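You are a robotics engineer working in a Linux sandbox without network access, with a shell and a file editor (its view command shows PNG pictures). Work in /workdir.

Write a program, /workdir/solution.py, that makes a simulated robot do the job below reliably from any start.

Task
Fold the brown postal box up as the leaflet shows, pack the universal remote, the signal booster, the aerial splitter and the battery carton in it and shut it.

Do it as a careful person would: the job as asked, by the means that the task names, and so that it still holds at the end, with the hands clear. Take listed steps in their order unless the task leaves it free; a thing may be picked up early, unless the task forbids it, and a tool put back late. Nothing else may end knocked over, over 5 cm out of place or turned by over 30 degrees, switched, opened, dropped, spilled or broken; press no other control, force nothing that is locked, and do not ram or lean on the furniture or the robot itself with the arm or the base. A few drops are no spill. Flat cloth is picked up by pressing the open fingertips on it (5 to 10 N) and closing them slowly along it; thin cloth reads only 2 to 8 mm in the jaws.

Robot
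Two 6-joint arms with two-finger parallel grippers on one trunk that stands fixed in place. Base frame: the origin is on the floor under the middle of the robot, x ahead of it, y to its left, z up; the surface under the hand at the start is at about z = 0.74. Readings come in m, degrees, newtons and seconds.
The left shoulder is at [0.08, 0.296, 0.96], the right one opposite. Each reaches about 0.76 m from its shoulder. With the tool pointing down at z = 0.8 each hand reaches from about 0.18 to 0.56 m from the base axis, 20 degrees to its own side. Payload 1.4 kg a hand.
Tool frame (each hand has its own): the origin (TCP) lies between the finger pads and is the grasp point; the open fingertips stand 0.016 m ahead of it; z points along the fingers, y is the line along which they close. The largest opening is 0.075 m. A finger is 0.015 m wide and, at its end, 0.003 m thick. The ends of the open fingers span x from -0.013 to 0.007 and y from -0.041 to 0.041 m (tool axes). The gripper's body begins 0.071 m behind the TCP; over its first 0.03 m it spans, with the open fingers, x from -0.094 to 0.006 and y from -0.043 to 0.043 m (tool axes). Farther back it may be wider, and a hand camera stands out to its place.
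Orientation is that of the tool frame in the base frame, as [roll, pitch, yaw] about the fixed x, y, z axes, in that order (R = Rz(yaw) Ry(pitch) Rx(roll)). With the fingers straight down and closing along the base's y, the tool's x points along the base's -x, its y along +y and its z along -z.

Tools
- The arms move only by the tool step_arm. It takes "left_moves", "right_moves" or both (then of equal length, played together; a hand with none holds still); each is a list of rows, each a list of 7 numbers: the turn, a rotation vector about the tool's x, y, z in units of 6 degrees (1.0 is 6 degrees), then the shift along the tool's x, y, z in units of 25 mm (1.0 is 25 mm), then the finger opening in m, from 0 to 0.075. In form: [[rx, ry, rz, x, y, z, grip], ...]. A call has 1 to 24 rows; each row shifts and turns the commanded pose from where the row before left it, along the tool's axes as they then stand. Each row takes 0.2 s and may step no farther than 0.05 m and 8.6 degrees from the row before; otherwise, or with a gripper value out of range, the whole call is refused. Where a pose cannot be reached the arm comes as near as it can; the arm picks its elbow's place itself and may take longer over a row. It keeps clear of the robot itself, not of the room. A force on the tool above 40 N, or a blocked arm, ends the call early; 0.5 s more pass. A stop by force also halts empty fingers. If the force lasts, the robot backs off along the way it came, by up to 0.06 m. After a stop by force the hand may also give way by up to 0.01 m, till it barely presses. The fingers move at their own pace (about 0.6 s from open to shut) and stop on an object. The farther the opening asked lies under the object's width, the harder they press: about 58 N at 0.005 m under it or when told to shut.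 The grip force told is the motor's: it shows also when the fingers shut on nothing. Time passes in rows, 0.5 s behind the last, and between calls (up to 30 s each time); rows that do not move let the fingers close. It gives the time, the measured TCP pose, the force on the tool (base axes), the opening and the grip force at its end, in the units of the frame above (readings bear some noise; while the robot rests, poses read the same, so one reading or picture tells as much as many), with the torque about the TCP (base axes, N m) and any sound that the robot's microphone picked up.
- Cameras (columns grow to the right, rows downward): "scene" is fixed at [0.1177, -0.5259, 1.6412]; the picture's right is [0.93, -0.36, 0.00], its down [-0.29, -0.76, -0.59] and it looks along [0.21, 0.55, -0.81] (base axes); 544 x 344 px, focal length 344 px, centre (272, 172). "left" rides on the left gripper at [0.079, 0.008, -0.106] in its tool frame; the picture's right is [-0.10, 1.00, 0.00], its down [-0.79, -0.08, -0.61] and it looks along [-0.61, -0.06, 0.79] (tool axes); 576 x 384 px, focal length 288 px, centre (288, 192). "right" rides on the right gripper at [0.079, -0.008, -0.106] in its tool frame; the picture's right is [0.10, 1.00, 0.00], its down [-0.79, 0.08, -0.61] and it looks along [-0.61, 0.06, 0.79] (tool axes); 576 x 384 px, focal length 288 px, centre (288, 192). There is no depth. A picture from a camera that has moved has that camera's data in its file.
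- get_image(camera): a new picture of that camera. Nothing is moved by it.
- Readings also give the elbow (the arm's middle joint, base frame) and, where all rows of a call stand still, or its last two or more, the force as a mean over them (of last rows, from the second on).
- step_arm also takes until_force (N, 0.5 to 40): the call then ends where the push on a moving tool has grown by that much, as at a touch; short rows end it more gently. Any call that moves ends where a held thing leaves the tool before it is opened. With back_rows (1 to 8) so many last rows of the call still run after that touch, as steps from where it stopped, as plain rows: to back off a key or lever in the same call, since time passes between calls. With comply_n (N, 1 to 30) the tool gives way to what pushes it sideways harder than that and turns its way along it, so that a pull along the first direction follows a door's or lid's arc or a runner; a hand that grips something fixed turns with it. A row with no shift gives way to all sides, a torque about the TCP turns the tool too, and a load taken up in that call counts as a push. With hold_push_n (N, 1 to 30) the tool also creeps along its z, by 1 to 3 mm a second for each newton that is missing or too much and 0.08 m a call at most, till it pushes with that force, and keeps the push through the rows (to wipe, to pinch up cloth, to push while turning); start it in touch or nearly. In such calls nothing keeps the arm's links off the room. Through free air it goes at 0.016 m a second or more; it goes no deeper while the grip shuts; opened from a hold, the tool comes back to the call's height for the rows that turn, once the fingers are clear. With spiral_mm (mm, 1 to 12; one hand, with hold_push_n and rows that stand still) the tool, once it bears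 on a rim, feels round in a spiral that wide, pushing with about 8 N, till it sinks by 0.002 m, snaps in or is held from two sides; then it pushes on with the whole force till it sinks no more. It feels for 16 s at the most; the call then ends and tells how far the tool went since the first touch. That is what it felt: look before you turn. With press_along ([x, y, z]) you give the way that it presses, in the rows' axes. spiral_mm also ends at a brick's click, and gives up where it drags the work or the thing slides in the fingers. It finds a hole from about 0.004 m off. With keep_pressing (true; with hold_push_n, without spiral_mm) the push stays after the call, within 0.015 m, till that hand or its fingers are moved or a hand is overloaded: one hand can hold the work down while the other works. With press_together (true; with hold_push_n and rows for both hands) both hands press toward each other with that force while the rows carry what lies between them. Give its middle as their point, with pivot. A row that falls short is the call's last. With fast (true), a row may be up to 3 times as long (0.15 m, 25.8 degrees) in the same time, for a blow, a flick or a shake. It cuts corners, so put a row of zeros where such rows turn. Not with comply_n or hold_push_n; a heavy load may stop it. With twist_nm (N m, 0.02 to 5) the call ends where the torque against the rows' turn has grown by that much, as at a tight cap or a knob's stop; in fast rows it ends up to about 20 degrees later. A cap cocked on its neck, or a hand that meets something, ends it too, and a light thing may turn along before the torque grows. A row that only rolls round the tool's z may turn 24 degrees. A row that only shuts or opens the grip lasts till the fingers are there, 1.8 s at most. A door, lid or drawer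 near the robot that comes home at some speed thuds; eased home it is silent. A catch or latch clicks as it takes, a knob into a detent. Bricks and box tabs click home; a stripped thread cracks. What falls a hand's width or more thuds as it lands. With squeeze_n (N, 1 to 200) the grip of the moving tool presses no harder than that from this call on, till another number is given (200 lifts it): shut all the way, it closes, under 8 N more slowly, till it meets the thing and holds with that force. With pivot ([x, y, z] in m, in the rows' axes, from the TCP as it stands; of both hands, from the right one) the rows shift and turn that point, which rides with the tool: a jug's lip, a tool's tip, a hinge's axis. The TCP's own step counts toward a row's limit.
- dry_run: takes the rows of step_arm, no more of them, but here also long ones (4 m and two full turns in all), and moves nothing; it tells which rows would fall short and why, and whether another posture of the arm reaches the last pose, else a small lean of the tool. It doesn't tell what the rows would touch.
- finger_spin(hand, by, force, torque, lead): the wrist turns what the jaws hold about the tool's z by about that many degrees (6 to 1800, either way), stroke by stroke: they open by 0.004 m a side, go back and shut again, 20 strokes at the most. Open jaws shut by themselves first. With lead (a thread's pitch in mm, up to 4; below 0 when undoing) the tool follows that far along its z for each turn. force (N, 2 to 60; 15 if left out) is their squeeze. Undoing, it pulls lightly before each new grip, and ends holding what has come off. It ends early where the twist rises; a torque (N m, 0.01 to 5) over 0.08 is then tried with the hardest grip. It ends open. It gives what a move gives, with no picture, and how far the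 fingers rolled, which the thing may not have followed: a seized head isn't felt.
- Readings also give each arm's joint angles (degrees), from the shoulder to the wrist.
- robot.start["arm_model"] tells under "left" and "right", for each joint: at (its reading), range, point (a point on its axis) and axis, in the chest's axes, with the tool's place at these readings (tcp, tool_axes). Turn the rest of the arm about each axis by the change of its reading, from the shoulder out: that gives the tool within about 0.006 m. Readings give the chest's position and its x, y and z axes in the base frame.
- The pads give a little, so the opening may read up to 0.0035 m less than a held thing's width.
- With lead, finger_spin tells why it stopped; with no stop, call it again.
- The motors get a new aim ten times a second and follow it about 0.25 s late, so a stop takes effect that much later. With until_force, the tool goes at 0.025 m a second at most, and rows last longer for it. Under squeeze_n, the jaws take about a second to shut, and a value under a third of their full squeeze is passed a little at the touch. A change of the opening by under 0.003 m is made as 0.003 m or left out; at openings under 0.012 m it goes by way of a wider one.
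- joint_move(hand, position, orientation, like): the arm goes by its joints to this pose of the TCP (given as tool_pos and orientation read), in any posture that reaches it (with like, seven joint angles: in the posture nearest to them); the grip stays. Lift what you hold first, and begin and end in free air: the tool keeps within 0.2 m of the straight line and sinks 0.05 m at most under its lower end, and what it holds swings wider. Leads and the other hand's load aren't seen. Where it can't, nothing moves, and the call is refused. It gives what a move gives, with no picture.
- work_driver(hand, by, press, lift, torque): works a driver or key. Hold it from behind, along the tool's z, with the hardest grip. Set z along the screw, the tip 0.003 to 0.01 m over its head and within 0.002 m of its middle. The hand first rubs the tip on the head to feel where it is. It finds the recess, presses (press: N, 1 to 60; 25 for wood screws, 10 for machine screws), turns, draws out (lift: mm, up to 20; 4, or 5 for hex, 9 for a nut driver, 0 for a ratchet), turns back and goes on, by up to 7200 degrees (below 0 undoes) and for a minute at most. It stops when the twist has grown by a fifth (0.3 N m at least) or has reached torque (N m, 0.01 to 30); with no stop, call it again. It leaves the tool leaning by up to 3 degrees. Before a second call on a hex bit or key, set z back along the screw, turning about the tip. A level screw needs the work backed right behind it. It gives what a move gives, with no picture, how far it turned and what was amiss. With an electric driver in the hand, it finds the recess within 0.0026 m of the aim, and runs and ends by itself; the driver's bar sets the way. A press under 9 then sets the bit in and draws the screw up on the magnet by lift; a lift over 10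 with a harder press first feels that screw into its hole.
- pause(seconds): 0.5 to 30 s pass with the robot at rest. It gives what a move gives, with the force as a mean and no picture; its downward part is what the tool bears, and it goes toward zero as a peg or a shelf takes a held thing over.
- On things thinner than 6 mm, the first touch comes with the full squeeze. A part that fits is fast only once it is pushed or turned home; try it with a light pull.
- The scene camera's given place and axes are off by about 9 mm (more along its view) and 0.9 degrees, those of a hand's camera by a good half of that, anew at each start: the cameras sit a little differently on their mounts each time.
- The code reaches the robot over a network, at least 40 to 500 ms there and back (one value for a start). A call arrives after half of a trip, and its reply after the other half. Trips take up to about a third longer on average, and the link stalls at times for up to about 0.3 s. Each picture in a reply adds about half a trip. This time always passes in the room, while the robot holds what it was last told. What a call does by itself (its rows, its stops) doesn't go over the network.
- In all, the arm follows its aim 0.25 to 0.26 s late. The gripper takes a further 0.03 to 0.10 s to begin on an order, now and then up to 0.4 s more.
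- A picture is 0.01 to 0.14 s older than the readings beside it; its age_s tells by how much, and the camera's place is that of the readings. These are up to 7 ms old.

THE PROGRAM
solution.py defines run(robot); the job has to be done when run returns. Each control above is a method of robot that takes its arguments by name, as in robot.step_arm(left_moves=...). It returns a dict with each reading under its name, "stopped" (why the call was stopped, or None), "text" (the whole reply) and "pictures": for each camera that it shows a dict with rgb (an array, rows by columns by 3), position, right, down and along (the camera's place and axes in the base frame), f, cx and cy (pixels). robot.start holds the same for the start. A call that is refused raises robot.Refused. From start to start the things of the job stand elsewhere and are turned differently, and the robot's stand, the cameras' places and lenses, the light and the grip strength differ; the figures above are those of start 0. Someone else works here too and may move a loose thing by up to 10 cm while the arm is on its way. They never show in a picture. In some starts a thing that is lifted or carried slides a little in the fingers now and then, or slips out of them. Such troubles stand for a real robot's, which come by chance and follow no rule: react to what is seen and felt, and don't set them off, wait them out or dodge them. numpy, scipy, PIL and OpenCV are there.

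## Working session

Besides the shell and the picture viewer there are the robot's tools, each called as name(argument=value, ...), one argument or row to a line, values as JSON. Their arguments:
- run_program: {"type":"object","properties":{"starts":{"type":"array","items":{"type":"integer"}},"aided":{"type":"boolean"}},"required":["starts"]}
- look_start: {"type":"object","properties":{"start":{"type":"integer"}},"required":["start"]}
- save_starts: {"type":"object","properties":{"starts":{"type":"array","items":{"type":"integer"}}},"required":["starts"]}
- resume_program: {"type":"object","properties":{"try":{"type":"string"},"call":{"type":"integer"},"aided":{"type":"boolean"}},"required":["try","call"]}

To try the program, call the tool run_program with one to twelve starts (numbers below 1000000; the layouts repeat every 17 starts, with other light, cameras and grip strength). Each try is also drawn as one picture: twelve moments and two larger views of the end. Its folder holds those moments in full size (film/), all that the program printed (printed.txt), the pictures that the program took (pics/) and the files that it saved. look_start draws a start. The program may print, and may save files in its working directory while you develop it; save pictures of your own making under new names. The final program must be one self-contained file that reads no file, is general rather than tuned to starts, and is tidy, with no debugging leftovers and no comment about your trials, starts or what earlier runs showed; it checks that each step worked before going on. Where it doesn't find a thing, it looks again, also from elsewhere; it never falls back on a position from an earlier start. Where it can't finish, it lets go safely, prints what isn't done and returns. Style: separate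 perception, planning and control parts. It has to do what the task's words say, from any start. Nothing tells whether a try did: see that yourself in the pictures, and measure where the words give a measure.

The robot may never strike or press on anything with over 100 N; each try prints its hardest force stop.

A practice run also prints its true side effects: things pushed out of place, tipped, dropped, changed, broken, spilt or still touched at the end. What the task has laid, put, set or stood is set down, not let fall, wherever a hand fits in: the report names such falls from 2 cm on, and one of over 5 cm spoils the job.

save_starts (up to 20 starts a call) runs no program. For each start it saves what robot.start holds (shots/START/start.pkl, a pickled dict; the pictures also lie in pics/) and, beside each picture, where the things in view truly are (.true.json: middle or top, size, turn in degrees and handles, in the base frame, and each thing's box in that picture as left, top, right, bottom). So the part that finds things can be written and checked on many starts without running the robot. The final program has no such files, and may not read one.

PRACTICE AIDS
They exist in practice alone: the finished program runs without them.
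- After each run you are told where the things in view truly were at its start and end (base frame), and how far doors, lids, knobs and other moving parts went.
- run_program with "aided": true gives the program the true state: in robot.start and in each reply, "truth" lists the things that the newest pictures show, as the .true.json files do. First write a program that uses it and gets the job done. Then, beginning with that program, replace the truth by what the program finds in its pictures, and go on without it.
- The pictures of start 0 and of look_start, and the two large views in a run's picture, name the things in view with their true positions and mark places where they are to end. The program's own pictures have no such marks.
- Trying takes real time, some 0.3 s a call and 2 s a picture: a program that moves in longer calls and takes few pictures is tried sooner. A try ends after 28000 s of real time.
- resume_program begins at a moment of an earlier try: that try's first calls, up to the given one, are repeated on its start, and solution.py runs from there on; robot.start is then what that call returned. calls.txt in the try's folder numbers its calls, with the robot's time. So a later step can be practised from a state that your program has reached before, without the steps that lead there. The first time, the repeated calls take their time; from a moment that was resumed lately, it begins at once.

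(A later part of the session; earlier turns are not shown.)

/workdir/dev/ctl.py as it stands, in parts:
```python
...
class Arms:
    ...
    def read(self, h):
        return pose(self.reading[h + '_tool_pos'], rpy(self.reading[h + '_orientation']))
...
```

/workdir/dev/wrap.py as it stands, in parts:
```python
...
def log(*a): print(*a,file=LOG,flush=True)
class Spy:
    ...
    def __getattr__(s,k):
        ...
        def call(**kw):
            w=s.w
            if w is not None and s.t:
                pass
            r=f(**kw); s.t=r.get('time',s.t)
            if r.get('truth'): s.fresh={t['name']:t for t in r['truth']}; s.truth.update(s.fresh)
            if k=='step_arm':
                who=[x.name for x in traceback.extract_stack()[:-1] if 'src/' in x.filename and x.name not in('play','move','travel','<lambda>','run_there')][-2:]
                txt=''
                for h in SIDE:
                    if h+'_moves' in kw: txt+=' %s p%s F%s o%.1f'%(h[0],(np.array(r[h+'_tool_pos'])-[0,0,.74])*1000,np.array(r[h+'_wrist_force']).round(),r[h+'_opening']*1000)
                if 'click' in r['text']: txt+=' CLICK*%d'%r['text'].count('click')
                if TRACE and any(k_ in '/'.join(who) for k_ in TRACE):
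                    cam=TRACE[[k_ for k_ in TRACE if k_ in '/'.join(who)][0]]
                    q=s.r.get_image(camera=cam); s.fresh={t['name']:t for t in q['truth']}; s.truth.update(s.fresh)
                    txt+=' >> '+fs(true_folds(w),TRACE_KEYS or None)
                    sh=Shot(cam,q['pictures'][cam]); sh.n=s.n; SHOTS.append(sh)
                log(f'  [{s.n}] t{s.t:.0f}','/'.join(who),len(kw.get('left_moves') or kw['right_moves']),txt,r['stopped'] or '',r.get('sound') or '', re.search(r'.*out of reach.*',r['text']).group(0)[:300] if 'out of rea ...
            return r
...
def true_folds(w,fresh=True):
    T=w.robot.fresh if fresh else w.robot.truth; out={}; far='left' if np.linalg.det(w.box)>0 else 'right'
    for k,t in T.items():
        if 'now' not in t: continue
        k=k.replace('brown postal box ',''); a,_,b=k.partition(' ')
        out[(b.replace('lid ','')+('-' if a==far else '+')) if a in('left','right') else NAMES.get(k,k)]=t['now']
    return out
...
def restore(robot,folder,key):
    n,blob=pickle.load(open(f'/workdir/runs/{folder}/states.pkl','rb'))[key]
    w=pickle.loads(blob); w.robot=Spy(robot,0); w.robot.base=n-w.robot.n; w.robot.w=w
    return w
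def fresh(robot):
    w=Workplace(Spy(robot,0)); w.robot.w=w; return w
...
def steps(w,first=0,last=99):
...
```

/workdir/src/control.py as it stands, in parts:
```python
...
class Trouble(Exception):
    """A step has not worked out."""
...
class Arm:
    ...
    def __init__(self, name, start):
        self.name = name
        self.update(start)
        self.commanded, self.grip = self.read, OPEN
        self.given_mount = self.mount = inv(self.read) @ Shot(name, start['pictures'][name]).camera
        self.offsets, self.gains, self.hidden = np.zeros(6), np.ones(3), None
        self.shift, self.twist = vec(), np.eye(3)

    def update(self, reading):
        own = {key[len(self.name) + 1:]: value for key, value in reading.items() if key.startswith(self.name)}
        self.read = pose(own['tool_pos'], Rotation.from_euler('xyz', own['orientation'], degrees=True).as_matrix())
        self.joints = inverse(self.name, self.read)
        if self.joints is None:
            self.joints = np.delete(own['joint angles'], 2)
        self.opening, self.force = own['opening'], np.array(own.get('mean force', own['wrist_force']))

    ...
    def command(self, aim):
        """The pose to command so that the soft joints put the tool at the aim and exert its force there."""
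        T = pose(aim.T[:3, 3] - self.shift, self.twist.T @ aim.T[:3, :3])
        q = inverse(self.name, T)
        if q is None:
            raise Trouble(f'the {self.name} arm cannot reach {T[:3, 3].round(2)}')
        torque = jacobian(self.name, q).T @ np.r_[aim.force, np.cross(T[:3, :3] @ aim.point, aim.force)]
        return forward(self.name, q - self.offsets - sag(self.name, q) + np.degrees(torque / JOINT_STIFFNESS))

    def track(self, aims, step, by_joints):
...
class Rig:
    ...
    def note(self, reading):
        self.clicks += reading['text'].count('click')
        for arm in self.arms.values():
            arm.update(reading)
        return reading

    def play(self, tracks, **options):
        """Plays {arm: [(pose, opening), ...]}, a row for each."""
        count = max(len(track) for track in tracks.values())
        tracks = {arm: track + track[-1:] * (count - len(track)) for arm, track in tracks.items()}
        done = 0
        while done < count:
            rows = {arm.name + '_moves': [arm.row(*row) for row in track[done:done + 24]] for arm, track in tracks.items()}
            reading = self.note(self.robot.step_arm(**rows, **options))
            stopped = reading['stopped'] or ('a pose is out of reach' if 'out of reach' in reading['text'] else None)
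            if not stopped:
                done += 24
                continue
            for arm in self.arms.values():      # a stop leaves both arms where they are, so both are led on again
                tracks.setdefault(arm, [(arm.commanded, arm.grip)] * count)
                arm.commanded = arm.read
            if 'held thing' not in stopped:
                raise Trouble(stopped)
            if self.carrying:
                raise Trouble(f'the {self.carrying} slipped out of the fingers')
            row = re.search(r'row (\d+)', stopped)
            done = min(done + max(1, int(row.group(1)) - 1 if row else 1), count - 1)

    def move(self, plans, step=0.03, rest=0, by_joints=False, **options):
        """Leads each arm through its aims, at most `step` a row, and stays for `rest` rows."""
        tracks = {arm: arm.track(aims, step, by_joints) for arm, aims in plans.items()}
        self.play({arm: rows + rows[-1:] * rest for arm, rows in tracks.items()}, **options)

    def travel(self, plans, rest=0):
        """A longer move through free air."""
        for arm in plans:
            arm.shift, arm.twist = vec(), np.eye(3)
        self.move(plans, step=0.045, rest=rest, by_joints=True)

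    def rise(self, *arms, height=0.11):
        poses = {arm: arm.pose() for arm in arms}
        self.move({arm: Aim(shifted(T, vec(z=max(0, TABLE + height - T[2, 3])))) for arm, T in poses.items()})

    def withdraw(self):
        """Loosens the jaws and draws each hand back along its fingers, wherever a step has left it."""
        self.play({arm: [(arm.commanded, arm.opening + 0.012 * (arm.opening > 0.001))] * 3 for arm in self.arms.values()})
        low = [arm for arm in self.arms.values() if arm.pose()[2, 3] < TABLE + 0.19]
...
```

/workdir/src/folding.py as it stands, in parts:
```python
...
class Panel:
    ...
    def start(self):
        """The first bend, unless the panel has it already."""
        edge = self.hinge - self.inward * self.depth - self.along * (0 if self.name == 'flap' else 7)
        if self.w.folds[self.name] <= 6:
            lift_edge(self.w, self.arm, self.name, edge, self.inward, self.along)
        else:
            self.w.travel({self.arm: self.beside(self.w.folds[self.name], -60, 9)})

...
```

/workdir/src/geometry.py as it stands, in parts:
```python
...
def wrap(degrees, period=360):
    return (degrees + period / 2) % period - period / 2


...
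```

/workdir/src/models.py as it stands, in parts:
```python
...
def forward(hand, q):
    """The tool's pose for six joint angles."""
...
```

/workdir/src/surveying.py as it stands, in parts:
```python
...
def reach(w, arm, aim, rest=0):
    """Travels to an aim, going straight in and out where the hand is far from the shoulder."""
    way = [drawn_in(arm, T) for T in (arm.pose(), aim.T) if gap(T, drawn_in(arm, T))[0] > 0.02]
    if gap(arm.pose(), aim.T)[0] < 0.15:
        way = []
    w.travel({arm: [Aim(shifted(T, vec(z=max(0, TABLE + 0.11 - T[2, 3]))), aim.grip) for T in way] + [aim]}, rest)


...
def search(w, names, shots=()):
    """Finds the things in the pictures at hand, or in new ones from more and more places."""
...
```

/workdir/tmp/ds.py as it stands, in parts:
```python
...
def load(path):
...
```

run_program(
  starts=[0],
  aided=true,
)

```text
start 0: the program ran to its end; ended at 42 s after 22 calls; force stops 0; side effects: none; picture: runs/049_start0/film.png
truly, at the start (base frame, m): brown postal box middle [0.321, 0.082, 0.741], turned -177.0 degrees; universal remote middle [0.435, 0.46, 0.749], turned -163.0 degrees; brown postal box inside top [0.321, 0.081, 0.743], turned -177.0 degrees; signal booster middle [0.614, -0.173, 0.751], turned -76.0 degrees; aerial splitter middle [0.363, -0.322, 0.748], turned 140.0 degrees; battery carton middle [0.243, 0.437, 0.748], turned -157.0 degrees; brown postal box inner wall middle [0.312, 0.244, 0.741], turned to -0.0 degrees (shut 90.0, open 0.0); brown postal box wall top middle [0.314, 0.216, 0.741], turned to -0.0 degrees (shut 90.0, open 0.0); brown postal box lid flap middle [0.337, -0.221, 0.741], turned to 0.0 degrees (shut 90.0, open 0.0); brown postal box front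 wall middle [0.315, 0.188, 0.741], turned to -0.0 degrees (shut 90.0, open 0.0); brown postal box left front ear middle [0.441, 0.196, 0.741], turned to -0.0 degrees (shut 90.0, open 0.0); brown postal box right front ear middle [0.189, 0.183, 0.741], turned to -0.0 degrees (shut 90.0, open 0.0); brown postal box left side middle [0.447, 0.089, 0.741], turned to 0.0 degrees (shut 90.0, open 0.0); brown postal box right side middle [0.195, 0.075, 0.741], turned to 0.0 degrees (shut 90.0, open 0.0); brown postal box right lid wing middle [0.217, -0.134, 0.741], turned to 0.0 degrees (shut 90.0, open 0.0); brown postal box lid middle [0.332, -0.125, 0.741], turned to 0.0 degrees (shut 90.0, open 0.0)
truly, at the end (base frame, m): brown postal box middle [0.321, 0.082, 0.741], turned -177.0 degrees; universal remote middle [0.435, 0.46, 0.749], turned -163.0 degrees; brown postal box inside top [0.321, 0.081, 0.743], turned -177.0 degrees; signal booster middle [0.614, -0.173, 0.751], turned -76.0 degrees; aerial splitter middle [0.363, -0.322, 0.748], turned 140.0 degrees; battery carton middle [0.243, 0.437, 0.748], turned -157.0 degrees; brown postal box inner wall middle [0.312, 0.244, 0.741], turned to -0.0 degrees (shut 90.0, open 0.0); brown postal box wall top middle [0.314, 0.216, 0.741], turned to -0.0 degrees (shut 90.0, open 0.0); brown postal box lid flap middle [0.337, -0.221, 0.741], turned to 0.0 degrees (shut 90.0, open 0.0); brown postal box front wall middle [0.315, 0.188, 0.741], turned to -0.0 degrees (shut 90.0, open 0.0); brown postal box right front ear middle [0.189, 0.183, 0.741], turned to -0.0 degrees (shut 90.0, open 0.0); brown postal box left front ear middle [0.441, 0.196, 0.741], turned to -0.0 degrees (shut 90.0, open 0.0); brown postal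 box lid middle [0.332, -0.125, 0.741], turned to 0.0 degrees (shut 90.0, open 0.0); brown postal box right lid wing middle [0.217, -0.134, 0.741], turned to 0.0 degrees (shut 90.0, open 0.0); brown postal box left lid wing middle [0.448, -0.122, 0.741], turned to 0.0 degrees (shut 90.0, open 0.0); brown postal box right side middle [0.195, 0.075, 0.741], turned to 0.0 degrees (shut 90.0, open 0.0)
truly, parts that move: brown postal box inner wall turns from 90 (shut) to 0 (open) degrees: -0 at the start, -0 to -0 on the way, -0 at the end; brown postal box wall top turns from 90 (shut) to 0 (open) degrees: -0 at the start, -0 to -0 on the way, -0 at the end; brown postal box lid flap turns from 90 (shut) to 0 (open) degrees: 0 at the start, 0 to 0 on the way, 0 at the end; brown postal box front wall turns from 90 (shut) to 0 (open) degrees: -0 at the start, -0 to -0 on the way, -0 at the end; brown postal box left front ear turns from 90 (shut) to 0 (open) degrees: -0 at the start, -0 to -0 on the way, -0 at the end; brown postal box right front ear turns from 90 (shut) to 0 (open) degrees: -0 at the start, -0 to -0 on the way, -0 at the end; brown postal box left side turns from 90 (shut) to 0 (open) degrees: 0 at the start, 0 to 0 on the way, 0 at the end; brown postal box right side turns from 90 (shut) to 0 (open) degrees: 0 at the start, 0 to 0 on the way, 0 at the end
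e: 0.0 | left_joint angles: [-17.4, 3.6, 0.0, 98.6, 87.0, 89.2, 1.2] | left_elbow: [0.0951, 0.3109, 1.2231] | left hand out of reach, approached as far as the arm can: row 4 (row 4: joint 4 at its end (1 is 
left cmd-read [-18.4   1.1  31.9] [-2.1  6.2 11.2]
right cmd-read [ 1.4 -0.2 -0.8] [ 0.1 -0.3 -0.6]
left=read, right=told ('left', array([-0.5, -2.7, -0.1]), array([-1. ,  0.7,  0.8])) ('right', array([-0.4, -0.9,  0.9]), array([-0. , -0. ,  0.1]))
jm time: 14.9 | left_tool_pos: [0.3283, 0.3289, 0.9236] | left_orientation: [-179.6, 0.2, 179.4] | left_wrist_force: [-2.8, -0.3, -0.5] | left_torque: [-0.06, 0.05, -0.03] | left_opening: 0.0752 | left_grasp_force:  [ 3.9  1.3 -0.5]
after jm left ('left', array([-0.1, -0.4,  1.1]), array([-0.3, -0. , -0.1])) ('right', array([-0.2,  0.9,  1. ]), array([-0.1, -0.2, -0. ]))
jm time: 20.1 | left_tool_pos: [0.2923, 0.3501, 0.943] | left_orientation: [179.9, 0.6, -179.6] | left_wrist_force: [0.2, 0.2, -2.0] | left_torque: [0.05, -0.06, 0.04] | left_opening: 0.0752 | left_grasp_force: 0.0 |  [ 3.2  0.3 -0.4]
after jm right ('left', array([ 0.1, -0.9,  0.1]), array([-0.3,  0.1, -0.1])) ('right', array([-0.1,  0.7,  0.3]), array([-0. , -0.1,  0. ]))
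10 rows None time: 29.4 | left_tool_pos: [0.3175, 0.15, 0.917] | left_orientation: [-179.7, 0.1, 179.1] | left_wrist_force: [-2.8, 3.7, -0.7] | left_torque: [-0.02, 0.07, -0.04] | left_opening: 0.0752 | left_grasp_force: 0.0 | left_joint angles: [26.5, 15.4, 0.0, 101.4, 62.9, 89.8, 25.6] | left_elbow: [0.141, 0.2601, 1.2139] | left hand out of reach, approached as far as the arm can: row 7 (row 7: the arm would meet the other a
left cmd-read [ 14.3 -91.7 -12.6] [-0.3 -0.5  0.9]
right cmd-read [ 1.2  0.2 -1.6] [-0.  -0.1 -0.4]
meet: left=read, right=told ('left', array([-0.3, -0.1, -1.2]), array([ 0.2, -0.7,  0.9])) ('right', array([-0.6, -1.1,  0.5]), array([ 0. ,  0.2, -0.2]))
jm time: 36.8 | left_tool_pos: [0.3292, 0.3315, 0.9241] | left_orientation: [179.7, 0.4, 179.1] | left_wrist_force: [-2.6, -0.1, -1.0] | left_torque: [0.07, 0.05, -0.02] | left_opening: 0.0752 | left_grasp_force: 0. [ 3.  -1.3 -1. ]
jm time: 37.8 | left_tool_pos: [0.33, 0.3313, 0.9239] | left_orientation: [179.7, 0.5, 179.4] | left_wrist_force: [-3.1, -0.7, -1.4] | left_torque: [0.03, -0.01, -0.04] | left_opening: 0.0752 | left_grasp_force: 0.1 [ 3.3  1.6 -0.4]
after jm both ('left', array([0.7, 0.5, 0.7]), array([ 0. , -0.1, -0.2])) ('right', array([ 0.1, -0.3,  0.8]), array([-0. , -0.1, -0.1]))
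```

```bash
cd /workdir
python3 -c "
import pickle
s=pickle.load(open('shots/0/start.pkl','rb'))
print([ (j['range']) for j in s['arm_model']['left']['joints']] if 'joints' in s['arm_model']['left'] else s['arm_model']['left'])
" | cut -c1-900; grep -h "out of reach" runs/048_start*/log.txt | sed -E 's/.*(left|right) hand out/\1 hand out/' | cut -c1-260; grep -h "rows None" runs/049_start0/log.txt | sed -E 's/.*(left|right) hand out/\1 hand out/'; grep -hE "held thing|force" runs/048_start*/log.txt | sed -E 's/.*o[0-9.]+ //' | cut -c1-250 | sort | uniq -c
```

```text
{'at': [11.91, 8.39, 0.0, 84.75, 86.45, 90.38, 11.47], 'range': [[-148.0, 173.0], [-88.0, 118.0], [0.0, 0.0], [2.0, 175.0], [-88.0, 88.0], [2.0, 178.0], [-118.0, 118.0]], 'point': [[0.06, 0.3, -0.0409], [0.0796, 0.2958, 0.0], [0.0796, 0.2958, 0.0], [0.1172, 0.2879, 0.2612], [0.3598, 0.2367, 0.3077], [0.399, 0.2285, 0.234], [0.3606, 0.2368, 0.1984]], 'axis': [[0.0, 0.0, -1.0], [0.2064, 0.9785, 0.0], [0.0, 0.0, 0.0], [0.2064, 0.9785, 0.0], [0.2064, 0.9785, 0.0], [0.9784, -0.2064, 0.0072], [-0.0084, -0.005, 1.0]], 'slides': [False, False, False, False, False, False, False], 'tcp': [0.3177, 0.2378, 0.067], 'tool_axes': [[-0.9999, 0.0076, -0.0084], [0.0076, 1.0, 0.0051], [0.0084, 0.005, -1.0]]}
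left hand out of reach, approached as far as the arm can: row 1 (row 1: the arm would meet the other arm; short by 0.005 m and 1.0 degrees)
TROUBLE raising the near side: a pose is out of reach [('settle', 16), ('bring_box', 70), ('slide_box', 46), ('rise', 134), ('move', 124)]
left hand out of reach, approached as far as the arm can: row 4 (row 4: joint 4 at its end (1 is at the shoulder); short by 0.003 m and 1.0 degrees)
TROUBLE raising the near side: a pose is out of reach [('look_around', 41), ('travel', 130), ('move', 124)]
left hand out of reach, approached as far as the arm can: row 1 (row 1: the arm can't take that pose from this posture; short by 0.0 m and 3.0 degrees)
TROUBLE freeing the hands: a pose is out of reach [('withdraw', 138)]
left hand out of reach, approached as far as the arm can: row 1 (row 1: the arm would meet the other arm; short by 0.004 m and 1.0 degrees)
TROUBLE raising the near side: a pose is out of reach [('settle', 16), ('bring_box', 70), ('slide_box', 46), ('rise', 134), ('move', 124)]
left hand out of reach, approached as far as the arm can: row 4 (row 4: joint 4 at its end (1 is at the shoulder); short by 0.005 m and 2.0 degrees)
TROUBLE folding and locking the front wall: a pose is out of reach [('look_around', 41), ('travel', 130), ('move', 124)]
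left hand out of reach, approached as far as the arm can: row 4 (row 4: joint 4 at its end (1 is at the shoulder); short by 0.007 m and 2.0 degrees)
TROUBLE folding and locking the front wall: a pose is out of reach [('look_around', 41), ('travel', 130), ('move', 124)]
left hand out of reach, approached as far as the arm can: row 4 (row 4: joint 4 at its end (1 is at the shoulder); short by 0.008 m and 3.0 degrees)
TROUBLE folding and locking the front wall: a pose is out of reach [('look_around', 41), ('travel', 130), ('move', 124)]
left hand out of reach, approached as far as the arm can: row 4 (row 4: joint 4 at its end (1 is 
left hand out of reach, approached as far as the arm can: row 7 (row 7: the arm would meet the other a
      1 TROUBLE folding the lid's far wing: stopped in row 10 (right hand): the force on the tool passed its limit at 40 N (the readings are from after the stop); the commanded pose is now the measured one [('fold_wing', 338), ('fold_lid_panel', 326), ('star
      1 TROUBLE raising the far side: stopped in row 1 (left hand): the force on the tool passed its limit at 40 N (the readings are from after the stop); the commanded pose is now the measured one [('raise_side', 162), ('start', 112), ('lift_edge', 91), ('m
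      1 stopped in row 1 (left hand): the force on the tool passed its limit at 40 N (the readings are from after the stop); the commanded pose is now the measured one  
      1 stopped in row 10 (right hand): the force on the tool passed its limit at 40 N (the readings are from after the stop); the commanded pose is now the measured one  
      1 stopped in row 4 (left hand): the held thing left the tool; the commanded pose is now the measured one  
      2 stopped in row 5 (left hand): the held thing left the tool; the commanded pose is now the measured one  
      1 stopped in row 7 (left hand): the held thing left the tool; the commanded pose is now the measured one  
      3 stopped in row 8 (left hand): the held thing left the tool; the commanded pose is now the measured one  
```

```bash
cd /workdir; grep -H "held thing" runs/048_start*/log.txt | cut -c1-150; W=200 tmp/lg 048_start9 176 215
```

```text
runs/048_start2/log.txt:  [203] t335 fold_front/lock_front 8  l p[400.6  79.4  32.6] F[1. 0. 2.] o36.0 stopped in row 7 (left hand): the held thing le
runs/048_start4/log.txt:  [370] t564 fold_ears/fold_ear 11  l p[459.8 100.2  83.4] F[-0. -0. -1.] o13.5 stopped in row 8 (left hand): the held thing l
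runs/048_start4/log.txt:  [526] t838 fold_front/lock_front 6  l p[388.4  78.9  22.1] F[ 0. -1. -1.] o21.9 stopped in row 5 (left hand): the held thing
runs/048_start5/log.txt:  [436] t741 carry_out/shut_lid 11  l p[400.1  98.3  81.6] F[ 1.  1. -0.] o24.1 stopped in row 8 (left hand): the held thing l
runs/048_start7/log.txt:  [226] t371 fold_front/lock_front 5  l p[381.8  74.8  28.6] F[ 0. -1.  1.] o22.4 stopped in row 5 (left hand): the held thing
runs/048_start7/log.txt:  [353] t579 fold_front/lock_front 8  l p[382.8  65.2  26.6] F[0. 1. 1.] o35.2 stopped in row 8 (left hand): the held thing le
runs/048_start7/log.txt:  [355] t581 fold_front/lock_front 5  l p[383.7  72.   24.1] F[ 0. -0.  1.] o20.3 stopped in row 4 (left hand): the held thing
 [176] t290 fold_front/lift_edge 3 l p[368.4 183.1 25] F[-3 0 2] o75.0 
 [177] LOOK l sup 79 ag 0 shift [-0.2 -0.2 0.1] dbox [-0.5 0] be [-0.7 1.8] 0.1 | true fear+=87 fear-=89 bear+=88 bear-=88 side+=89 | off {}
 [178] t293 fold_front/lift_edge 9 l p[366.3 187.5 15.1] F[3 -9 30] o74.1 
 [179] t297 fold_front/lift_edge 14 l p[370.2 169.9 34.4] F[2 -2 30] o63.0 
 [180] t300 fold_front/lift_edge 10 l p[374.4 149 52.6] F[-4 3 1] o74.7 
 [181] LOOK l sup 63 ag 3 shift [-0.2 -1.4 0.3] dbox [-0.5 -1.7] be [-1.1 1.1] 0.1 | true rim=4 inner=10 fear+=87 fear-=89 bear+=88 side+=89 bear-=88 side-=86 | off {}
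 [182] t302 carry_out/fold_front 9 l p[377 231.5 60.9] F[4 0 -2] o0.0 
 [183] t304 fold_front/__enter__ 4 r p[368.6 5.3 87.8] F[-4 -2 1] o0.0 
 [184] t305 fold_front/__enter__ 3 r p[369.4 7.8 25.3] F[-0 -1 2] o0.0 
 [185] t307 fold_front/__enter__ 9 r p[369.5 4.1 9] F[0 -1 21] o0.0 
 [186] t309 fold_front/roll_front 5 l p[379.8 241.4 26] F[-2 0 3] o0.0 
 [187] LOOK l sup 66 ag 0 shift [0.4 0.1 0.4] dbox [0.7 1.1] be [-0.4 2.2] -0.2 | true inner=10 bear+=88 rim=4 side+=89 bear-=88 fear+=87 side-=86 fear-=89 | off {}
 [188] t312 fold_front/roll_front 14 l p[378.6 122.6 101] F[-6 2 1] o0.0 
 [189] t315 fold_front/roll_front 10 l p[380 107.8 65.4] F[-0 -1 6] o52.2 
 [190] t317 fold_front/lock_front 5 l p[378.4 105.1 50.2] F[-3 2 6] o40.5 
 [191] t319 fold_front/lock_front 8 l p[377.3 103.3 29.8] F[-2 2 7] o35.1 
 [192] t321 fold_front/lock_front 5 l p[377.5 109.8 29.4] F[4 -1 6] o23.1 
 [193] t323 fold_front/lock_front 8 l p[377.6 115.4 29.8] F[3 -2 6] o8.7 
 [194] t325 fold_front/lock_front 7 l p[377.6 115.4 29.8] F[3 -1 6] o8.7 
 [195] t327 fold_front/lock_front 8 l p[377.5 115.7 29.5] F[5 -2 10] o8.7 
 [196] t330 fold_front/lock_front 8 l p[377.2 115.5 29] F[-2 2 13] o8.7 
 [197] t331 fold_front/lock_front 5 l p[378.9 115.2 77.8] F[0 0 -2] o22.2 
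 [198] t333 fold_front/lock_front 6 l p[376.9 112 78.6] F[3 -2 -2] o0.0 
 [199] t336 fold_front/lock_front 13 l p[373.9 113.1 64.5] F[2 0 29] o0.0 
 [200] t337 fold_front/lock_front 2 l p[381.1 108.3 78.5] F[0 0 -2] o0.0 
 [201] t338 fold_front/lock_front 1 l p[380 107 78.9] F[-3 1 -1] o0.0 
 [202] t341 fold_front/lock_front 13 l p[376 111.4 64.7] F[2 0 28] o0.0 
 [203] t342 fold_front/lock_front 2 l p[380 107.7 78.8] F[1 1 -2] o0.0 
 [204] t343 fold_front/lock_front 1 l p[378.5 112.7 78.5] F[4 -2 -1] o0.0 
 [205] t346 fold_front/lock_front 13 l p[374.4 115.4 64.5] F[0 0 26] o0.0 
 [206] t347 fold_front/lock_front 2 l p[379.8 113.6 79.6] F[1 -1 -2] o0.0 
 [207] t348 fold_front/lock_front 2 l p[382.3 112.2 113.5] F[1 0 -1] o0.0 
 [208] t350 fold_front/__exit__ 6 r p[371.8 8.2 18.6] F[1 -0 -2] o0.0 
 [209] t351 fold_front/__exit__ 3 r p[372.8 9.7 98.3] F[1 1 -2] o0.0 
TROUBLE folding and locking the front wall: the tabs of the front wall have not clicked []
 [210] t352 free_hands/withdraw 3 l p[380 113.3 114.6] F[2 -0 -1] o0.0 r p[369.6 7.5 97.9] F[0 0 -2] o0.0 
 [211] t354 free_hands/withdraw 5 l p[383.4 113.4 160.6] F[0 -0 -2] o0.0 r p[371.1 -18.1 137.6] F[1 1 -2] o0.0 
 [212] t355 free_hands/rise 1 l p[383.9 115.3 160.5] F[1 -0 0] o0.0 r p[372.7 -17 154.2] F[1 0 -2] o0.0 
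 [213] t355 stand_by/rise 1 l p[384.2 115.7 160] F[-2 1 0] o0.0 
 [214] t358 stand_by/reach 7 l p[276.7 345.5 198.1] F[3 1 0] o0.0 
 [215] t358 stand_by/rise 1 r p[371.2 -18.2 154.7] F[0 0 -2] o0.0 
```

```bash
cd /workdir; python3 - <<'EOF'
import re
p='src/control.py'; s=open(p).read()
s=s.replace("""        self.commanded, self.grip = self.read, OPEN
""","""        self.commanded, self.grip, self.adrift = self.read, OPEN, False
""")
s=s.replace("""        return forward(self.name, q - self.offsets - sag(self.name, q) + np.degrees(torque / JOINT_STIFFNESS))
""","""        q = q - self.offsets - sag(self.name, q) + np.degrees(torque / JOINT_STIFFNESS)
        return forward(self.name, np.clip(q, JOINT_LIMITS[:, 0] + 1.5, JOINT_LIMITS[:, 1] - 1.5))
""")
old=s[s.index("    def play(self, tracks"):s.index("    def move(self, plans")]
new='''    def play(self, tracks, **options):
        """Plays {arm: [(pose, opening), ...]}, a row for each."""
        count = max(len(track) for track in tracks.values())
        tracks = {arm: track + track[-1:] * (count - len(track)) for arm, track in tracks.items()}
        done = 0
        while done < count:
            rows = {arm.name + '_moves': [arm.row(*row) for row in track[done:done + 24]] for arm, track in tracks.items()}
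            reading = self.note(self.robot.step_arm(**rows, **options))
            short = re.search(r'(left|right) hand out of reach.*?row (\\d+).*?short by ([\\d.]+) m and ([\\d.]+)', reading['text'])
            if reading['stopped']:
                for arm in self.arms.values():      # a stop leaves both arms where they are, so both are led on again
                    tracks.setdefault(arm, [(arm.commanded, arm.grip)] * count)
                    arm.commanded, arm.adrift = arm.read, True
                if 'held thing' not in reading['stopped']:
                    raise Trouble(reading['stopped'])
                if self.carrying:
                    raise Trouble(f'the {self.carrying} slipped out of the fingers')
                row = re.search(r'row (\\d+)', reading['stopped'])
                done = min(done + max(1, int(row.group(1)) - 1 if row else 1), count - 1)
            elif short:
                done += int(short.group(2))
                for arm, track in tracks.items():
                    arm.commanded, arm.adrift = track[done - 1][0], True
                if float(short.group(3)) > 0.006 or float(short.group(4)) > 3:
                    self.arms[short.group(1)].commanded = self.arms[short.group(1)].read
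                    raise Trouble(f'the {short.group(1)} arm cannot take a pose')
            else:
                done += 24

    def anchor(self, arm):
        """After a stop the rows go on from a pose that is only roughly known; a move by the joints sets it anew."""
        T = arm.commanded
        angles = Rotation.from_matrix(T[:3, :3]).as_euler('xyz', degrees=True)
        try:
            self.note(self.robot.joint_move(hand=arm.name, position=T[:3, 3].tolist(), orientation=angles.tolist(),
                                            like=np.insert(arm.joints, 2, 0).tolist()))
            arm.adrift = False
        except self.robot.Refused:
            pass

'''
s=s.replace(old,new)
s=s.replace("""        self.move(plans, step=0.045, rest=rest, by_joints=True)
""","""        self.move(plans, step=0.045, rest=rest, by_joints=True)
        for arm in plans:
            if arm.adrift:
                self.anchor(arm)
""")
open(p,'w').write(s)
p='dev/wrap.py'; s=open(p).read()
s=s.replace("""    w=pickle.loads(blob);""","""    w=pickle.loads(blob); [a.__dict__.setdefault('adrift',False) for a in w.arms.values()];""")
s=s.replace("""            if k=='step_arm':""","""            if k=='joint_move': log(f'  [{s.n}] ANCHOR',kw['hand'],(np.array(r[kw['hand']+'_tool_pos'])-kw['position'])*1000)
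            if k=='step_arm':""")
open(p,'w').write(s)
import pickle
print({k:v[0] for k,v in pickle.load(open('runs/048_start9/states.pkl','rb')).items()})
EOF
cat > solution.py <<'EOF'
import sys; sys.path.insert(0,'/workdir/dev')
from wrap import *
job.ATTEMPTS=1
TRACE.update({'lock_front':'right','roll_front':'right'}); TRACE_KEYS.extend(['front','rim','inner','side+','side-','front ear+','front ear-'])
def run(robot): steps(restore(robot,'048_start9',5),5,5)
EOF
```

```text
{0: 0, 1: 46, 2: 87, 3: 119, 4: 157, 5: 171}
```

resume_program(
  try="048_start9",
  call=171,
  aided=true,
)

```text
start 9: the program ran to its end; ended at 343 s after 47 calls; force stops 0; side effects: none; picture: runs/050_start9/film.png
truly, at the start (base frame, m): brown postal box middle [0.499, 0.039, 0.741], turned 167.0 degrees; universal remote middle [0.713, 0.33, 0.749], turned 151.0 degrees; brown postal box inside top [0.499, 0.038, 0.743], turned 167.0 degrees; signal booster middle [0.583, -0.364, 0.751], turned 38.0 degrees; aerial splitter middle [0.352, -0.393, 0.748], turned 171.0 degrees; battery carton middle [0.468, 0.328, 0.748], turned -60.0 degrees; brown postal box right lid wing middle [0.337, -0.138, 0.741], turned to 0.0 degrees (shut 90.0, open 0.0); brown postal box right side middle [0.376, 0.069, 0.741], turned to 0.0 degrees (shut 90.0, open 0.0); brown postal box right back ear middle [0.352, -0.034, 0.741], turned to 0.0 degrees (shut 90.0, open 0.0); brown postal box right front ear middle [0.401, 0.173, 0.741], turned to -0.0 degrees (shut 90.0, open 0.0); brown postal box lid middle [0.451, -0.162, 0.741], turned to 0.0 degrees (shut 90.0, open 0.0); brown postal box back wall middle [0.474, -0.064, 0.741], turned to -0.0 degrees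 (shut 90.0, open 0.0); brown postal box lid flap middle [0.428, -0.256, 0.741], turned to 0.0 degrees (shut 90.0, open 0.0); brown postal box front wall middle [0.524, 0.143, 0.741], turned to -0.0 degrees (shut 90.0, open 0.0); brown postal box wall top middle [0.53, 0.17, 0.741], turned to -0.0 degrees (shut 90.0, open 0.0); brown postal box inner wall middle [0.536, 0.197, 0.741], turned to -0.0 degrees (shut 90.0, open 0.0)
truly, at the end (base frame, m): brown postal box middle [0.388, 0.03, 0.742], turned 180.0 degrees; universal remote middle [0.713, 0.33, 0.749], turned 151.0 degrees; brown postal box inside top [0.388, 0.028, 0.743], turned 180.0 degrees; aerial splitter middle [0.352, -0.393, 0.748], turned 171.0 degrees; battery carton middle [0.468, 0.328, 0.748], turned -60.0 degrees; brown postal box wall top middle [0.388, 0.108, 0.79], turned to 91.6 degrees (shut 90.0, open 0.0); brown postal box inner wall middle [0.388, 0.104, 0.766], turned to 87.6 degrees (shut 90.0, open 0.0); brown postal box front wall middle [0.388, 0.111, 0.766], turned to 89.4 degrees (shut 90.0, open 0.0); brown postal box right front ear middle [0.316, 0.108, 0.766], turned to 89.6 degrees (shut 90.0, open 0.0); brown postal box right back ear middle [0.313, -0.049, 0.766], turned to 87.6 degrees (shut 90.0, open 0.0); brown postal box right side middle [0.286, 0.03, 0.766], turned to 89.9 degrees (shut 90.0, open 0.0); brown postal box left front ear middle [0.461, 0.108, 0.766], turned to 89.6 degrees (shut 90.0, open 0.0); brown postal box left back ear middle [0.462, -0.05, 0.766], turned to 88.1 degrees (shut 90.0, open 0.0); brown postal box back wall middle [0.387, -0.077, 0.742], turned to 0.0 degrees (shut 90.0, open 0.0); brown postal box left side middle [0.489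, 0.029, 0.766], turned to 89.5 degrees (shut 90.0, open 0.0); brown postal box lid middle [0.387, -0.178, 0.742], turned to -0.0 degrees (shut 90.0, open 0.0)
truly, parts that move: brown postal box right lid wing turns from 90 (shut) to 0 (open) degrees: 0 at the start, 0 to 0.1 on the way, 0.1 at the end; brown postal box right side turns from 90 (shut) to 0 (open) degrees: 0 at the start, 0 to 158.2 on the way, 89.9 at the end; brown postal box right back ear turns from 90 (shut) to 0 (open) degrees: 0 at the start, -69.7 to 163.4 on the way, 87.6 at the end; brown postal box right front ear turns from 90 (shut) to 0 (open) degrees: -0 at the start, -69.7 to 162.5 on the way, 89.6 at the end; brown postal box lid turns from 90 (shut) to 0 (open) degrees: 0 at the start, 0 to 0 on the way, -0 at the end; brown postal box back wall turns from 90 (shut) to 0 (open) degrees: -0 at the start, -0 to -0 on the way, 0 at the end; brown postal box lid flap turns from 90 (shut) to 0 (open) degrees: 0 at the start, 0 to 0.3 on the way, 0.3 at the end; brown postal box front wall turns from 90 (shut) to 0 (open) degrees: -0 at the start, -0.1 to 90.5 on the way, 89.4 at the end
OK 5 [] fear+=90 side+=90 front=89 fear-=90 bear+=88 rim=92 side-=90 bear-=88 inner=88
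```

```bash
cd /workdir; W=230 tmp/lg 050_start9 186 225
```

```text
 [187] t310 fold_front/roll_front 5 l p[380.7 240.6 25.8] F[-0 1 2] o0.0 >> inner=10 rim=6 side+=89 fear+=87 side-=86 fear-=83 
 [188] LOOK l sup 66 ag 0 shift [0.6 0.5 0.3] dbox [1.3 2.1] be [-0.7 1.6] -0.3 | true inner=10 bear+=88 rim=6 side+=89 bear-=88 fear+=87 side-=86 fear-=83 | off {'inner': 16, 'rim': 0}
 [190] t314 fold_front/roll_front 14 l p[379.1 120.1 101.2] F[-5 4 1] o0.0 >> inner=20 rim=15 front=78 side+=88 fear+=89 fear-=88 side-=84 
 [192] t316 fold_front/roll_front 10 l p[380.1 106 65.5] F[0 -2 5] o52.2 >> rim=50 inner=31 front=88 fear+=90 side+=88 fear-=92 side-=84 
 [194] t318 fold_front/lock_front 5 l p[378.8 103.6 50.1] F[-4 2 6] o40.2 >> rim=81 inner=32 front=90 fear+=90 fear-=94 side+=89 side-=88 
 [196] t320 fold_front/lock_front 8 l p[377.6 101 30] F[-2 3 6] o35.1 >> inner=47 front=90 rim=98 fear+=90 fear-=92 side+=90 side-=90 
 [198] t322 fold_front/lock_front 5 l p[377.6 107.2 29.2] F[4 -1 5] o23.7 >> inner=63 front=89 rim=96 fear+=90 fear-=90 side+=90 side-=90 
 [200] t324 fold_front/lock_front 8 l p[377.5 113 29.6] F[6 -0 4] o8.7 >> inner=110 front=90 rim=70 fear+=90 fear-=90 side+=90 side-=88 
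 [202] t326 fold_front/lock_front 7 l p[377.4 113 29.4] F[4 -1 4] o8.7 >> inner=110 front=90 rim=70 fear+=90 fear-=90 side+=90 side-=88 
 [204] t328 fold_front/lock_front 8 l p[377.3 113 29.1] F[2 -0 8] o9.0 >> inner=110 front=90 rim=71 fear+=90 fear-=90 side+=90 side-=88 
 [206] t331 fold_front/lock_front 8 l p[377.2 113.1 28.1] F[-1 2 8] o9.3 >> inner=102 front=90 rim=78 fear+=90 fear-=90 side+=90 side-=89 
 [208] t332 fold_front/lock_front 5 l p[380.2 111.6 79.3] F[3 -2 -2] o21.6 >> rim=78 inner=101 front=90 fear+=90 side+=90 fear-=90 side-=89 
 [210] t334 fold_front/lock_front 6 l p[377.2 110 78.7] F[5 -2 -0] o0.0 >> rim=78 inner=101 front=90 fear+=90 side+=90 fear-=90 side-=89 
 [212] t338 fold_front/lock_front 13 l p[375.8 109.9 63.7] F[0 -0 25] o0.0 CLICK*2 >> rim=91 inner=88 front=90 fear+=90 side+=90 fear-=90 side-=89 
 [214] t339 fold_front/lock_front 2 l p[380.5 106.2 78.8] F[-0 1 -2] o0.0 >> rim=92 inner=88 front=89 fear+=90 side+=90 fear-=90 side-=90 
 [216] t340 fold_front/lock_front 2 l p[382.2 106.4 113.8] F[-0 0 -2] o0.0 >> rim=92 inner=88 side+=90 front=89 fear+=90 fear-=90 side-=90 
 [217] t342 fold_front/__exit__ 5 r p[370.6 6.7 19.4] F[1 -0 -2] o0.0 
 [218] t343 fold_front/__exit__ 3 r p[373.8 6.9 99.4] F[0 -0 -2] o0.0 
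== [218] t343 5 folding and locking the front wall: box(402,28,-91) fear+=90 side+=90 front=89 fear-=90 bear+=88 rim=92 side-=90 bear-=88 inner=88
```

```bash
cd /workdir; cat > solution.py <<'EOF'
import sys; sys.path.insert(0,'/workdir/dev')
from wrap import *
def run(robot):
    w=restore(robot,'048_start9',5); r=w.robot
    def show(tag,q=None):
        p=robot.get_image(camera='right'); r.fresh={t['name']:t for t in p['truth']}
        tf=true_folds(w)
        log(tag,{k:round(tf[k],1) for k in ('front','rim','inner','front ear+','front ear-') if k in tf}, q and (q['left_grasp_force'],q['left_opening'],'click' in q['text']))
    show('start',robot.start)
    def go(z,n,grip=0,**k):
        return r.step_arm(left_moves=[[0,0,0,0,0,z/25,grip]]+[[0,0,0,0,0,0,grip]]*n,**k)
    for i in range(4): show('down',go(3,3))
    show('sq20',go(0,5,squeeze_n=20))
    show('down',go(3,3))
    print('done')
EOF
```

```text
(no output)
```

resume_program(
  try="048_start9",
  call=196,
  aided=true,
)

```text
start 9: the program ran to its end; ended at 339 s after 13 calls; force stops 0; side effects: wj box is still touched; wj box front is still touched; wj box inner is still touched; picture: runs/051_start9/film.png
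truly, at the start (base frame, m): brown postal box middle [0.499, 0.039, 0.741], turned 167.0 degrees; universal remote middle [0.713, 0.33, 0.749], turned 151.0 degrees; brown postal box inside top [0.499, 0.038, 0.743], turned 167.0 degrees; signal booster middle [0.583, -0.364, 0.751], turned 38.0 degrees; aerial splitter middle [0.352, -0.393, 0.748], turned 171.0 degrees; battery carton middle [0.468, 0.328, 0.748], turned -60.0 degrees; brown postal box right lid wing middle [0.337, -0.138, 0.741], turned to 0.0 degrees (shut 90.0, open 0.0); brown postal box right side middle [0.376, 0.069, 0.741], turned to 0.0 degrees (shut 90.0, open 0.0); brown postal box right back ear middle [0.352, -0.034, 0.741], turned to 0.0 degrees (shut 90.0, open 0.0); brown postal box right front ear middle [0.401, 0.173, 0.741], turned to -0.0 degrees (shut 90.0, open 0.0); brown postal box lid middle [0.451, -0.162, 0.741], turned to 0.0 degrees (shut 90.0, open 0.0); brown postal box back wall middle [0.474, -0.064, 0.741], turned to -0.0 degrees (shut 90.0, open 0.0); brown postal box lid flap middle [0.428, -0.256, 0.741], turned to 0.0 degrees (shut 90.0, open 0.0); brown postal box front wall middle [0.524, 0.143, 0.741], turned to -0.0 degrees (shut 90.0, open 0.0); brown postal box wall top middle [0.53, 0.17, 0.741], turned to -0.0 degrees (shut 90.0, open 0.0); brown postal box inner wall middle [0.536, 0.197, 0.741], turned to -0.0 degrees (shut 90.0, open 0.0)
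truly, at the end (base frame, m): brown postal box middle [0.387, 0.032, 0.741], turned 180.0 degrees; universal remote middle [0.713, 0.33, 0.749], turned 151.0 degrees; brown postal box inside top [0.387, 0.03, 0.743], turned 180.0 degrees; signal booster middle [0.583, -0.364, 0.751], turned 38.0 degrees; battery carton middle [0.468, 0.328, 0.748], turned -60.0 degrees; brown postal box inner wall middle [0.388, 0.107, 0.768], turned to 104.8 degrees (shut 90.0, open 0.0); brown postal box front wall middle [0.388, 0.114, 0.766], turned to 89.9 degrees (shut 90.0, open 0.0); brown postal box wall top middle [0.388, 0.11, 0.791], turned to 75.6 degrees (shut 90.0, open 0.0); brown postal box right front ear middle [0.316, 0.111, 0.766], turned to 89.6 degrees (shut 90.0, open 0.0); brown postal box right back ear middle [0.313, -0.047, 0.766], turned to 87.8 degrees (shut 90.0, open 0.0); brown postal box back wall middle [0.387, -0.074, 0.741], turned to 0.0 degrees (shut 90.0, open 0.0); brown postal box left front ear middle [0.461, 0.11, 0.767], turned to 89.6 degrees (shut 90.0, open 0.0); brown postal box right side middle [0.286, 0.033, 0.766], turned to 89.7 degrees (shut 90.0, open 0.0); brown postal box left back ear middle [0.462, -0.047, 0.767], turned to 88.3 degrees (shut 90.0, open 0.0); brown postal box left side middle [0.49, 0.031, 0.766], turned to 88.6 degrees (shut 90.0, open 0.0); brown postal box lid middle [0.386, -0.175, 0.741], turned to -0.0 degrees (shut 90.0, open 0.0)
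truly, parts that move: brown postal box right lid wing turns from 90 (shut) to 0 (open) degrees: 0 at the start, 0 to 0.1 on the way, 0.1 at the end; brown postal box right side turns from 90 (shut) to 0 (open) degrees: 0 at the start, 0 to 90.1 on the way, 89.7 at the end; brown postal box right back ear turns from 90 (shut) to 0 (open) degrees: 0 at the start, 0 to 87.9 on the way, 87.8 at the end; brown postal box right front ear turns from 90 (shut) to 0 (open) degrees: -0 at the start, -0 to 90.3 on the way, 89.6 at the end; brown postal box lid turns from 90 (shut) to 0 (open) degrees: 0 at the start, 0 to 0 on the way, -0 at the end; brown postal box back wall turns from 90 (shut) to 0 (open) degrees: -0 at the start, -0 to -0 on the way, 0 at the end; brown postal box lid flap turns from 90 (shut) to 0 (open) degrees: 0 at the start, 0 to 0.3 on the way, 0.3 at the end; brown postal box front wall turns from 90 (shut) to 0 (open) degrees: -0 at the start, -0.1 to 90.5 on the way, 89.9 at the end
done
```

```bash
cd /workdir; cat runs/051_start9/log.txt | cut -c1-200
```

```text
start {'front': 90.0, 'rim': 70.2, 'inner': 109.9, 'front ear+': 89.6, 'front ear-': 89.6} (30.4, 0.0087, False)
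  [173] t331  4  l p[377.  115.7  28.6] F[-1.  2. 17.] o8.7   
down {'front': 90.0, 'rim': 70.2, 'inner': 109.9, 'front ear+': 89.6, 'front ear-': 89.6} (30.8, 0.0087, False)
  [175] t332  4  l p[376.5 116.   28.2] F[ 3. -0. 23.] o8.7   
down {'front': 90.0, 'rim': 70.3, 'inner': 109.8, 'front ear+': 89.6, 'front ear-': 89.6} (30.5, 0.0087, False)
  [177] t334  4  l p[375.  116.8  27. ] F[ 1.  1. 27.] o8.7   
down {'front': 90.0, 'rim': 70.9, 'inner': 109.3, 'front ear+': 89.6, 'front ear-': 89.6} (30.8, 0.0087, False)
  [179] t336  4  l p[374.  117.4  25.4] F[ 3. -0. 30.] o8.7   
down {'front': 90.0, 'rim': 72.4, 'inner': 107.8, 'front ear+': 89.6, 'front ear-': 89.6} (31.0, 0.0087, False)
  [181] t337  6  l p[374.  117.2  25.6] F[ 4.  1. 29.] o8.7   
sq20 {'front': 89.9, 'rim': 74.5, 'inner': 105.8, 'front ear+': 89.6, 'front ear-': 89.6} (31.4, 0.0087, False)
  [183] t339  4  l p[372.8 117.8  23.3] F[ 1.  1. 29.] o8.7   
down {'front': 89.9, 'rim': 75.5, 'inner': 104.8, 'front ear+': 89.6, 'front ear-': 89.6} (31.2, 0.0087, False)
```

```bash
cd /workdir
cat > solution.py <<'EOF'
import sys; sys.path.insert(0,'/workdir/dev')
from wrap import *
def run(robot):
    w=restore(robot,'048_start9',5); r=w.robot
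    def show(tag,q=None):
        p=robot.get_image(camera='right'); r.fresh={t['name']:t for t in p['truth']}
        tf=true_folds(w)
        log(tag,{k:round(tf[k],1) for k in ('front','rim','inner') if k in tf}, q and (q['left_grasp_force'],q['left_opening'],'click' in q['text']))
    show('start',robot.start)
    def go(z,n,grip=0,y=0,**k):
        return r.step_arm(left_moves=[[0,0,0,0,y/25,z/25,grip]]+[[0,0,0,0,0,0,grip]]*n,**k)
    show('open',go(-3,3,0.016))
    show('wait',go(0,15,0.016))
    show('close12',go(0,8,0,squeeze_n=12))
    for i in range(5): show('down',go(3,2))
    show('open',go(-10,6,0.02))
    print('done')
EOF
```

```text
(no output)
```

resume_program(
  try="048_start9",
  call=193,
  aided=true,
)

```text
start 9: the program ran to its end; ended at 340 s after 19 calls; force stops 0; side effects: wj box is still touched; picture: runs/052_start9/film.png
truly, at the start (base frame, m): brown postal box middle [0.499, 0.039, 0.741], turned 167.0 degrees; universal remote middle [0.713, 0.33, 0.749], turned 151.0 degrees; brown postal box inside top [0.499, 0.038, 0.743], turned 167.0 degrees; signal booster middle [0.583, -0.364, 0.751], turned 38.0 degrees; aerial splitter middle [0.352, -0.393, 0.748], turned 171.0 degrees; battery carton middle [0.468, 0.328, 0.748], turned -60.0 degrees; brown postal box right lid wing middle [0.337, -0.138, 0.741], turned to 0.0 degrees (shut 90.0, open 0.0); brown postal box right side middle [0.376, 0.069, 0.741], turned to 0.0 degrees (shut 90.0, open 0.0); brown postal box right back ear middle [0.352, -0.034, 0.741], turned to 0.0 degrees (shut 90.0, open 0.0); brown postal box right front ear middle [0.401, 0.173, 0.741], turned to -0.0 degrees (shut 90.0, open 0.0); brown postal box lid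 middle [0.451, -0.162, 0.741], turned to 0.0 degrees (shut 90.0, open 0.0); brown postal box back wall middle [0.474, -0.064, 0.741], turned to -0.0 degrees (shut 90.0, open 0.0); brown postal box lid flap middle [0.428, -0.256, 0.741], turned to 0.0 degrees (shut 90.0, open 0.0); brown postal box front wall middle [0.524, 0.143, 0.741], turned to -0.0 degrees (shut 90.0, open 0.0); brown postal box wall top middle [0.53, 0.17, 0.741], turned to -0.0 degrees (shut 90.0, open 0.0); brown postal box inner wall middle [0.536, 0.197, 0.741], turned to -0.0 degrees (shut 90.0, open 0.0)
truly, at the end (base frame, m): brown postal box middle [0.387, 0.032, 0.741], turned 180.0 degrees; universal remote middle [0.713, 0.33, 0.749], turned 151.0 degrees; brown postal box inside top [0.387, 0.03, 0.743], turned 180.0 degrees; signal booster middle [0.583, -0.364, 0.751], turned 38.0 degrees; battery carton middle [0.468, 0.328, 0.748], turned -60.0 degrees; brown postal box front wall middle [0.388, 0.114, 0.766], turned to 89.6 degrees (shut 90.0, open 0.0); brown postal box inner wall middle [0.388, 0.107, 0.768], turned to 102.1 degrees (shut 90.0, open 0.0); brown postal box wall top middle [0.388, 0.111, 0.791], turned to 76.9 degrees (shut 90.0, open 0.0); brown postal box right front ear middle [0.316, 0.111, 0.766], turned to 89.6 degrees (shut 90.0, open 0.0); brown postal box right back ear middle [0.313, -0.047, 0.766], turned to 87.8 degrees (shut 90.0, open 0.0); brown postal box back wall middle [0.387, -0.074, 0.741], turned to 0.0 degrees (shut 90.0, open 0.0); brown postal box left front ear middle [0.461, 0.11, 0.767], turned to 89.6 degrees (shut 90.0, open 0.0); brown postal box right side middle [0.286, 0.033, 0.766], turned to 89.7 degrees (shut 90.0, open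 0.0); brown postal box left back ear middle [0.462, -0.047, 0.767], turned to 88.3 degrees (shut 90.0, open 0.0); brown postal box left side middle [0.49, 0.031, 0.766], turned to 88.7 degrees (shut 90.0, open 0.0); brown postal box lid middle [0.386, -0.175, 0.741], turned to -0.0 degrees (shut 90.0, open 0.0)
truly, parts that move: brown postal box right lid wing turns from 90 (shut) to 0 (open) degrees: 0 at the start, 0 to 0.1 on the way, 0.1 at the end; brown postal box right side turns from 90 (shut) to 0 (open) degrees: 0 at the start, 0 to 90.1 on the way, 89.7 at the end; brown postal box right back ear turns from 90 (shut) to 0 (open) degrees: 0 at the start, 0 to 87.9 on the way, 87.8 at the end; brown postal box right front ear turns from 90 (shut) to 0 (open) degrees: -0 at the start, -0 to 90.3 on the way, 89.6 at the end; brown postal box lid turns from 90 (shut) to 0 (open) degrees: 0 at the start, 0 to 0 on the way, -0 at the end; brown postal box back wall turns from 90 (shut) to 0 (open) degrees: -0 at the start, -0 to -0 on the way, 0 at the end; brown postal box lid flap turns from 90 (shut) to 0 (open) degrees: 0 at the start, 0 to 0.3 on the way, 0.3 at the end; brown postal box front wall turns from 90 (shut) to 0 (open) degrees: -0 at the start, -0.1 to 90.5 on the way, 89.6 at the end
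done
```

```bash
cd /workdir; cat runs/052_start9/log.txt | cut -c1-200
```

```text
start {'front': 90.0, 'rim': 70.0, 'inner': 110.1} (30.4, 0.0087, False)
  [173] t325  4  l p[377.5 114.6  30.2] F[ 0.  0. -1.] o15.6   
open {'front': 89.8, 'rim': 69.7, 'inner': 108.5} (0.1, 0.0156, False)
  [175] t329  16  l p[377.6 114.5  30.2] F[ 1. -0. -0.] o15.6   
wait {'front': 89.8, 'rim': 69.7, 'inner': 108.4} (0.0, 0.0156, False)
  [177] t331  9  l p[377.7 115.3  30. ] F[-5.  2.  0.] o9.0   
close12 {'front': 90.0, 'rim': 70.3, 'inner': 109.8} (19.4, 0.009, False)
  [179] t333  3  l p[377.9 115.7  29.7] F[-3.  2.  4.] o9.0   
down {'front': 90.0, 'rim': 70.3, 'inner': 109.8} (19.3, 0.009, False)
  [181] t334  3  l p[377.6 115.9  29.2] F[-1.  1.  9.] o9.0   
down {'front': 90.0, 'rim': 70.3, 'inner': 109.8} (19.8, 0.009, False)
  [183] t335  3  l p[377.1 116.1  28.5] F[-2.  2. 13.] o9.0   
down {'front': 90.0, 'rim': 70.3, 'inner': 109.8} (19.8, 0.009, False)
  [185] t337  3  l p[376.7 116.2  28. ] F[ 3.  0. 18.] o9.0   
down {'front': 90.0, 'rim': 71.6, 'inner': 108.5} (20.0, 0.009, False)
  [187] t338  3  l p[375.4 116.4  26.7] F[ 3. -0. 22.] o9.0   
down {'front': 89.9, 'rim': 76.5, 'inner': 103.9} (20.2, 0.009, False)
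  [189] t340  7  l p[376.8 116.   23.3] F[ 1.  0. -2.] o19.8   
open {'front': 89.6, 'rim': 76.9, 'inner': 102.1} (0.0, 0.0198, False)
```

```bash
cd /workdir; cat > solution.py <<'EOF'
import sys; sys.path.insert(0,'/workdir/dev')
from wrap import *
def run(robot):
    w=restore(robot,'048_start9',5); r=w.robot
    def show(tag,q=None):
        p=robot.get_image(camera='right'); r.fresh={t['name']:t for t in p['truth']}
        tf=true_folds(w)
        log(tag,{k:round(tf[k],1) for k in ('front','rim','inner') if k in tf}, q and (q['left_tool_pos'],q['left_orientation'],'click' in q['text']), r.fresh.get('brown postal box wall top',{}).get('centre'))
        cv2.imwrite(tag+'_r.png',p['pictures']['right']['rgb'][...,::-1])
    show('start',robot.start)
    cv2.imwrite('start_l.png',robot.get_image(camera='left')['pictures']['left']['rgb'][...,::-1])
    def go(z,n,grip=0,y=0,**k):
        return r.step_arm(left_moves=[[0,0,0,0,y/25,z/25,grip]]+[[0,0,0,0,0,0,grip]]*n,**k)
    for i in range(2): show('down%d'%i,go(3,2))
    show('up',go(-30,6))
    print('done')
EOF
```

```text
(no output)
```

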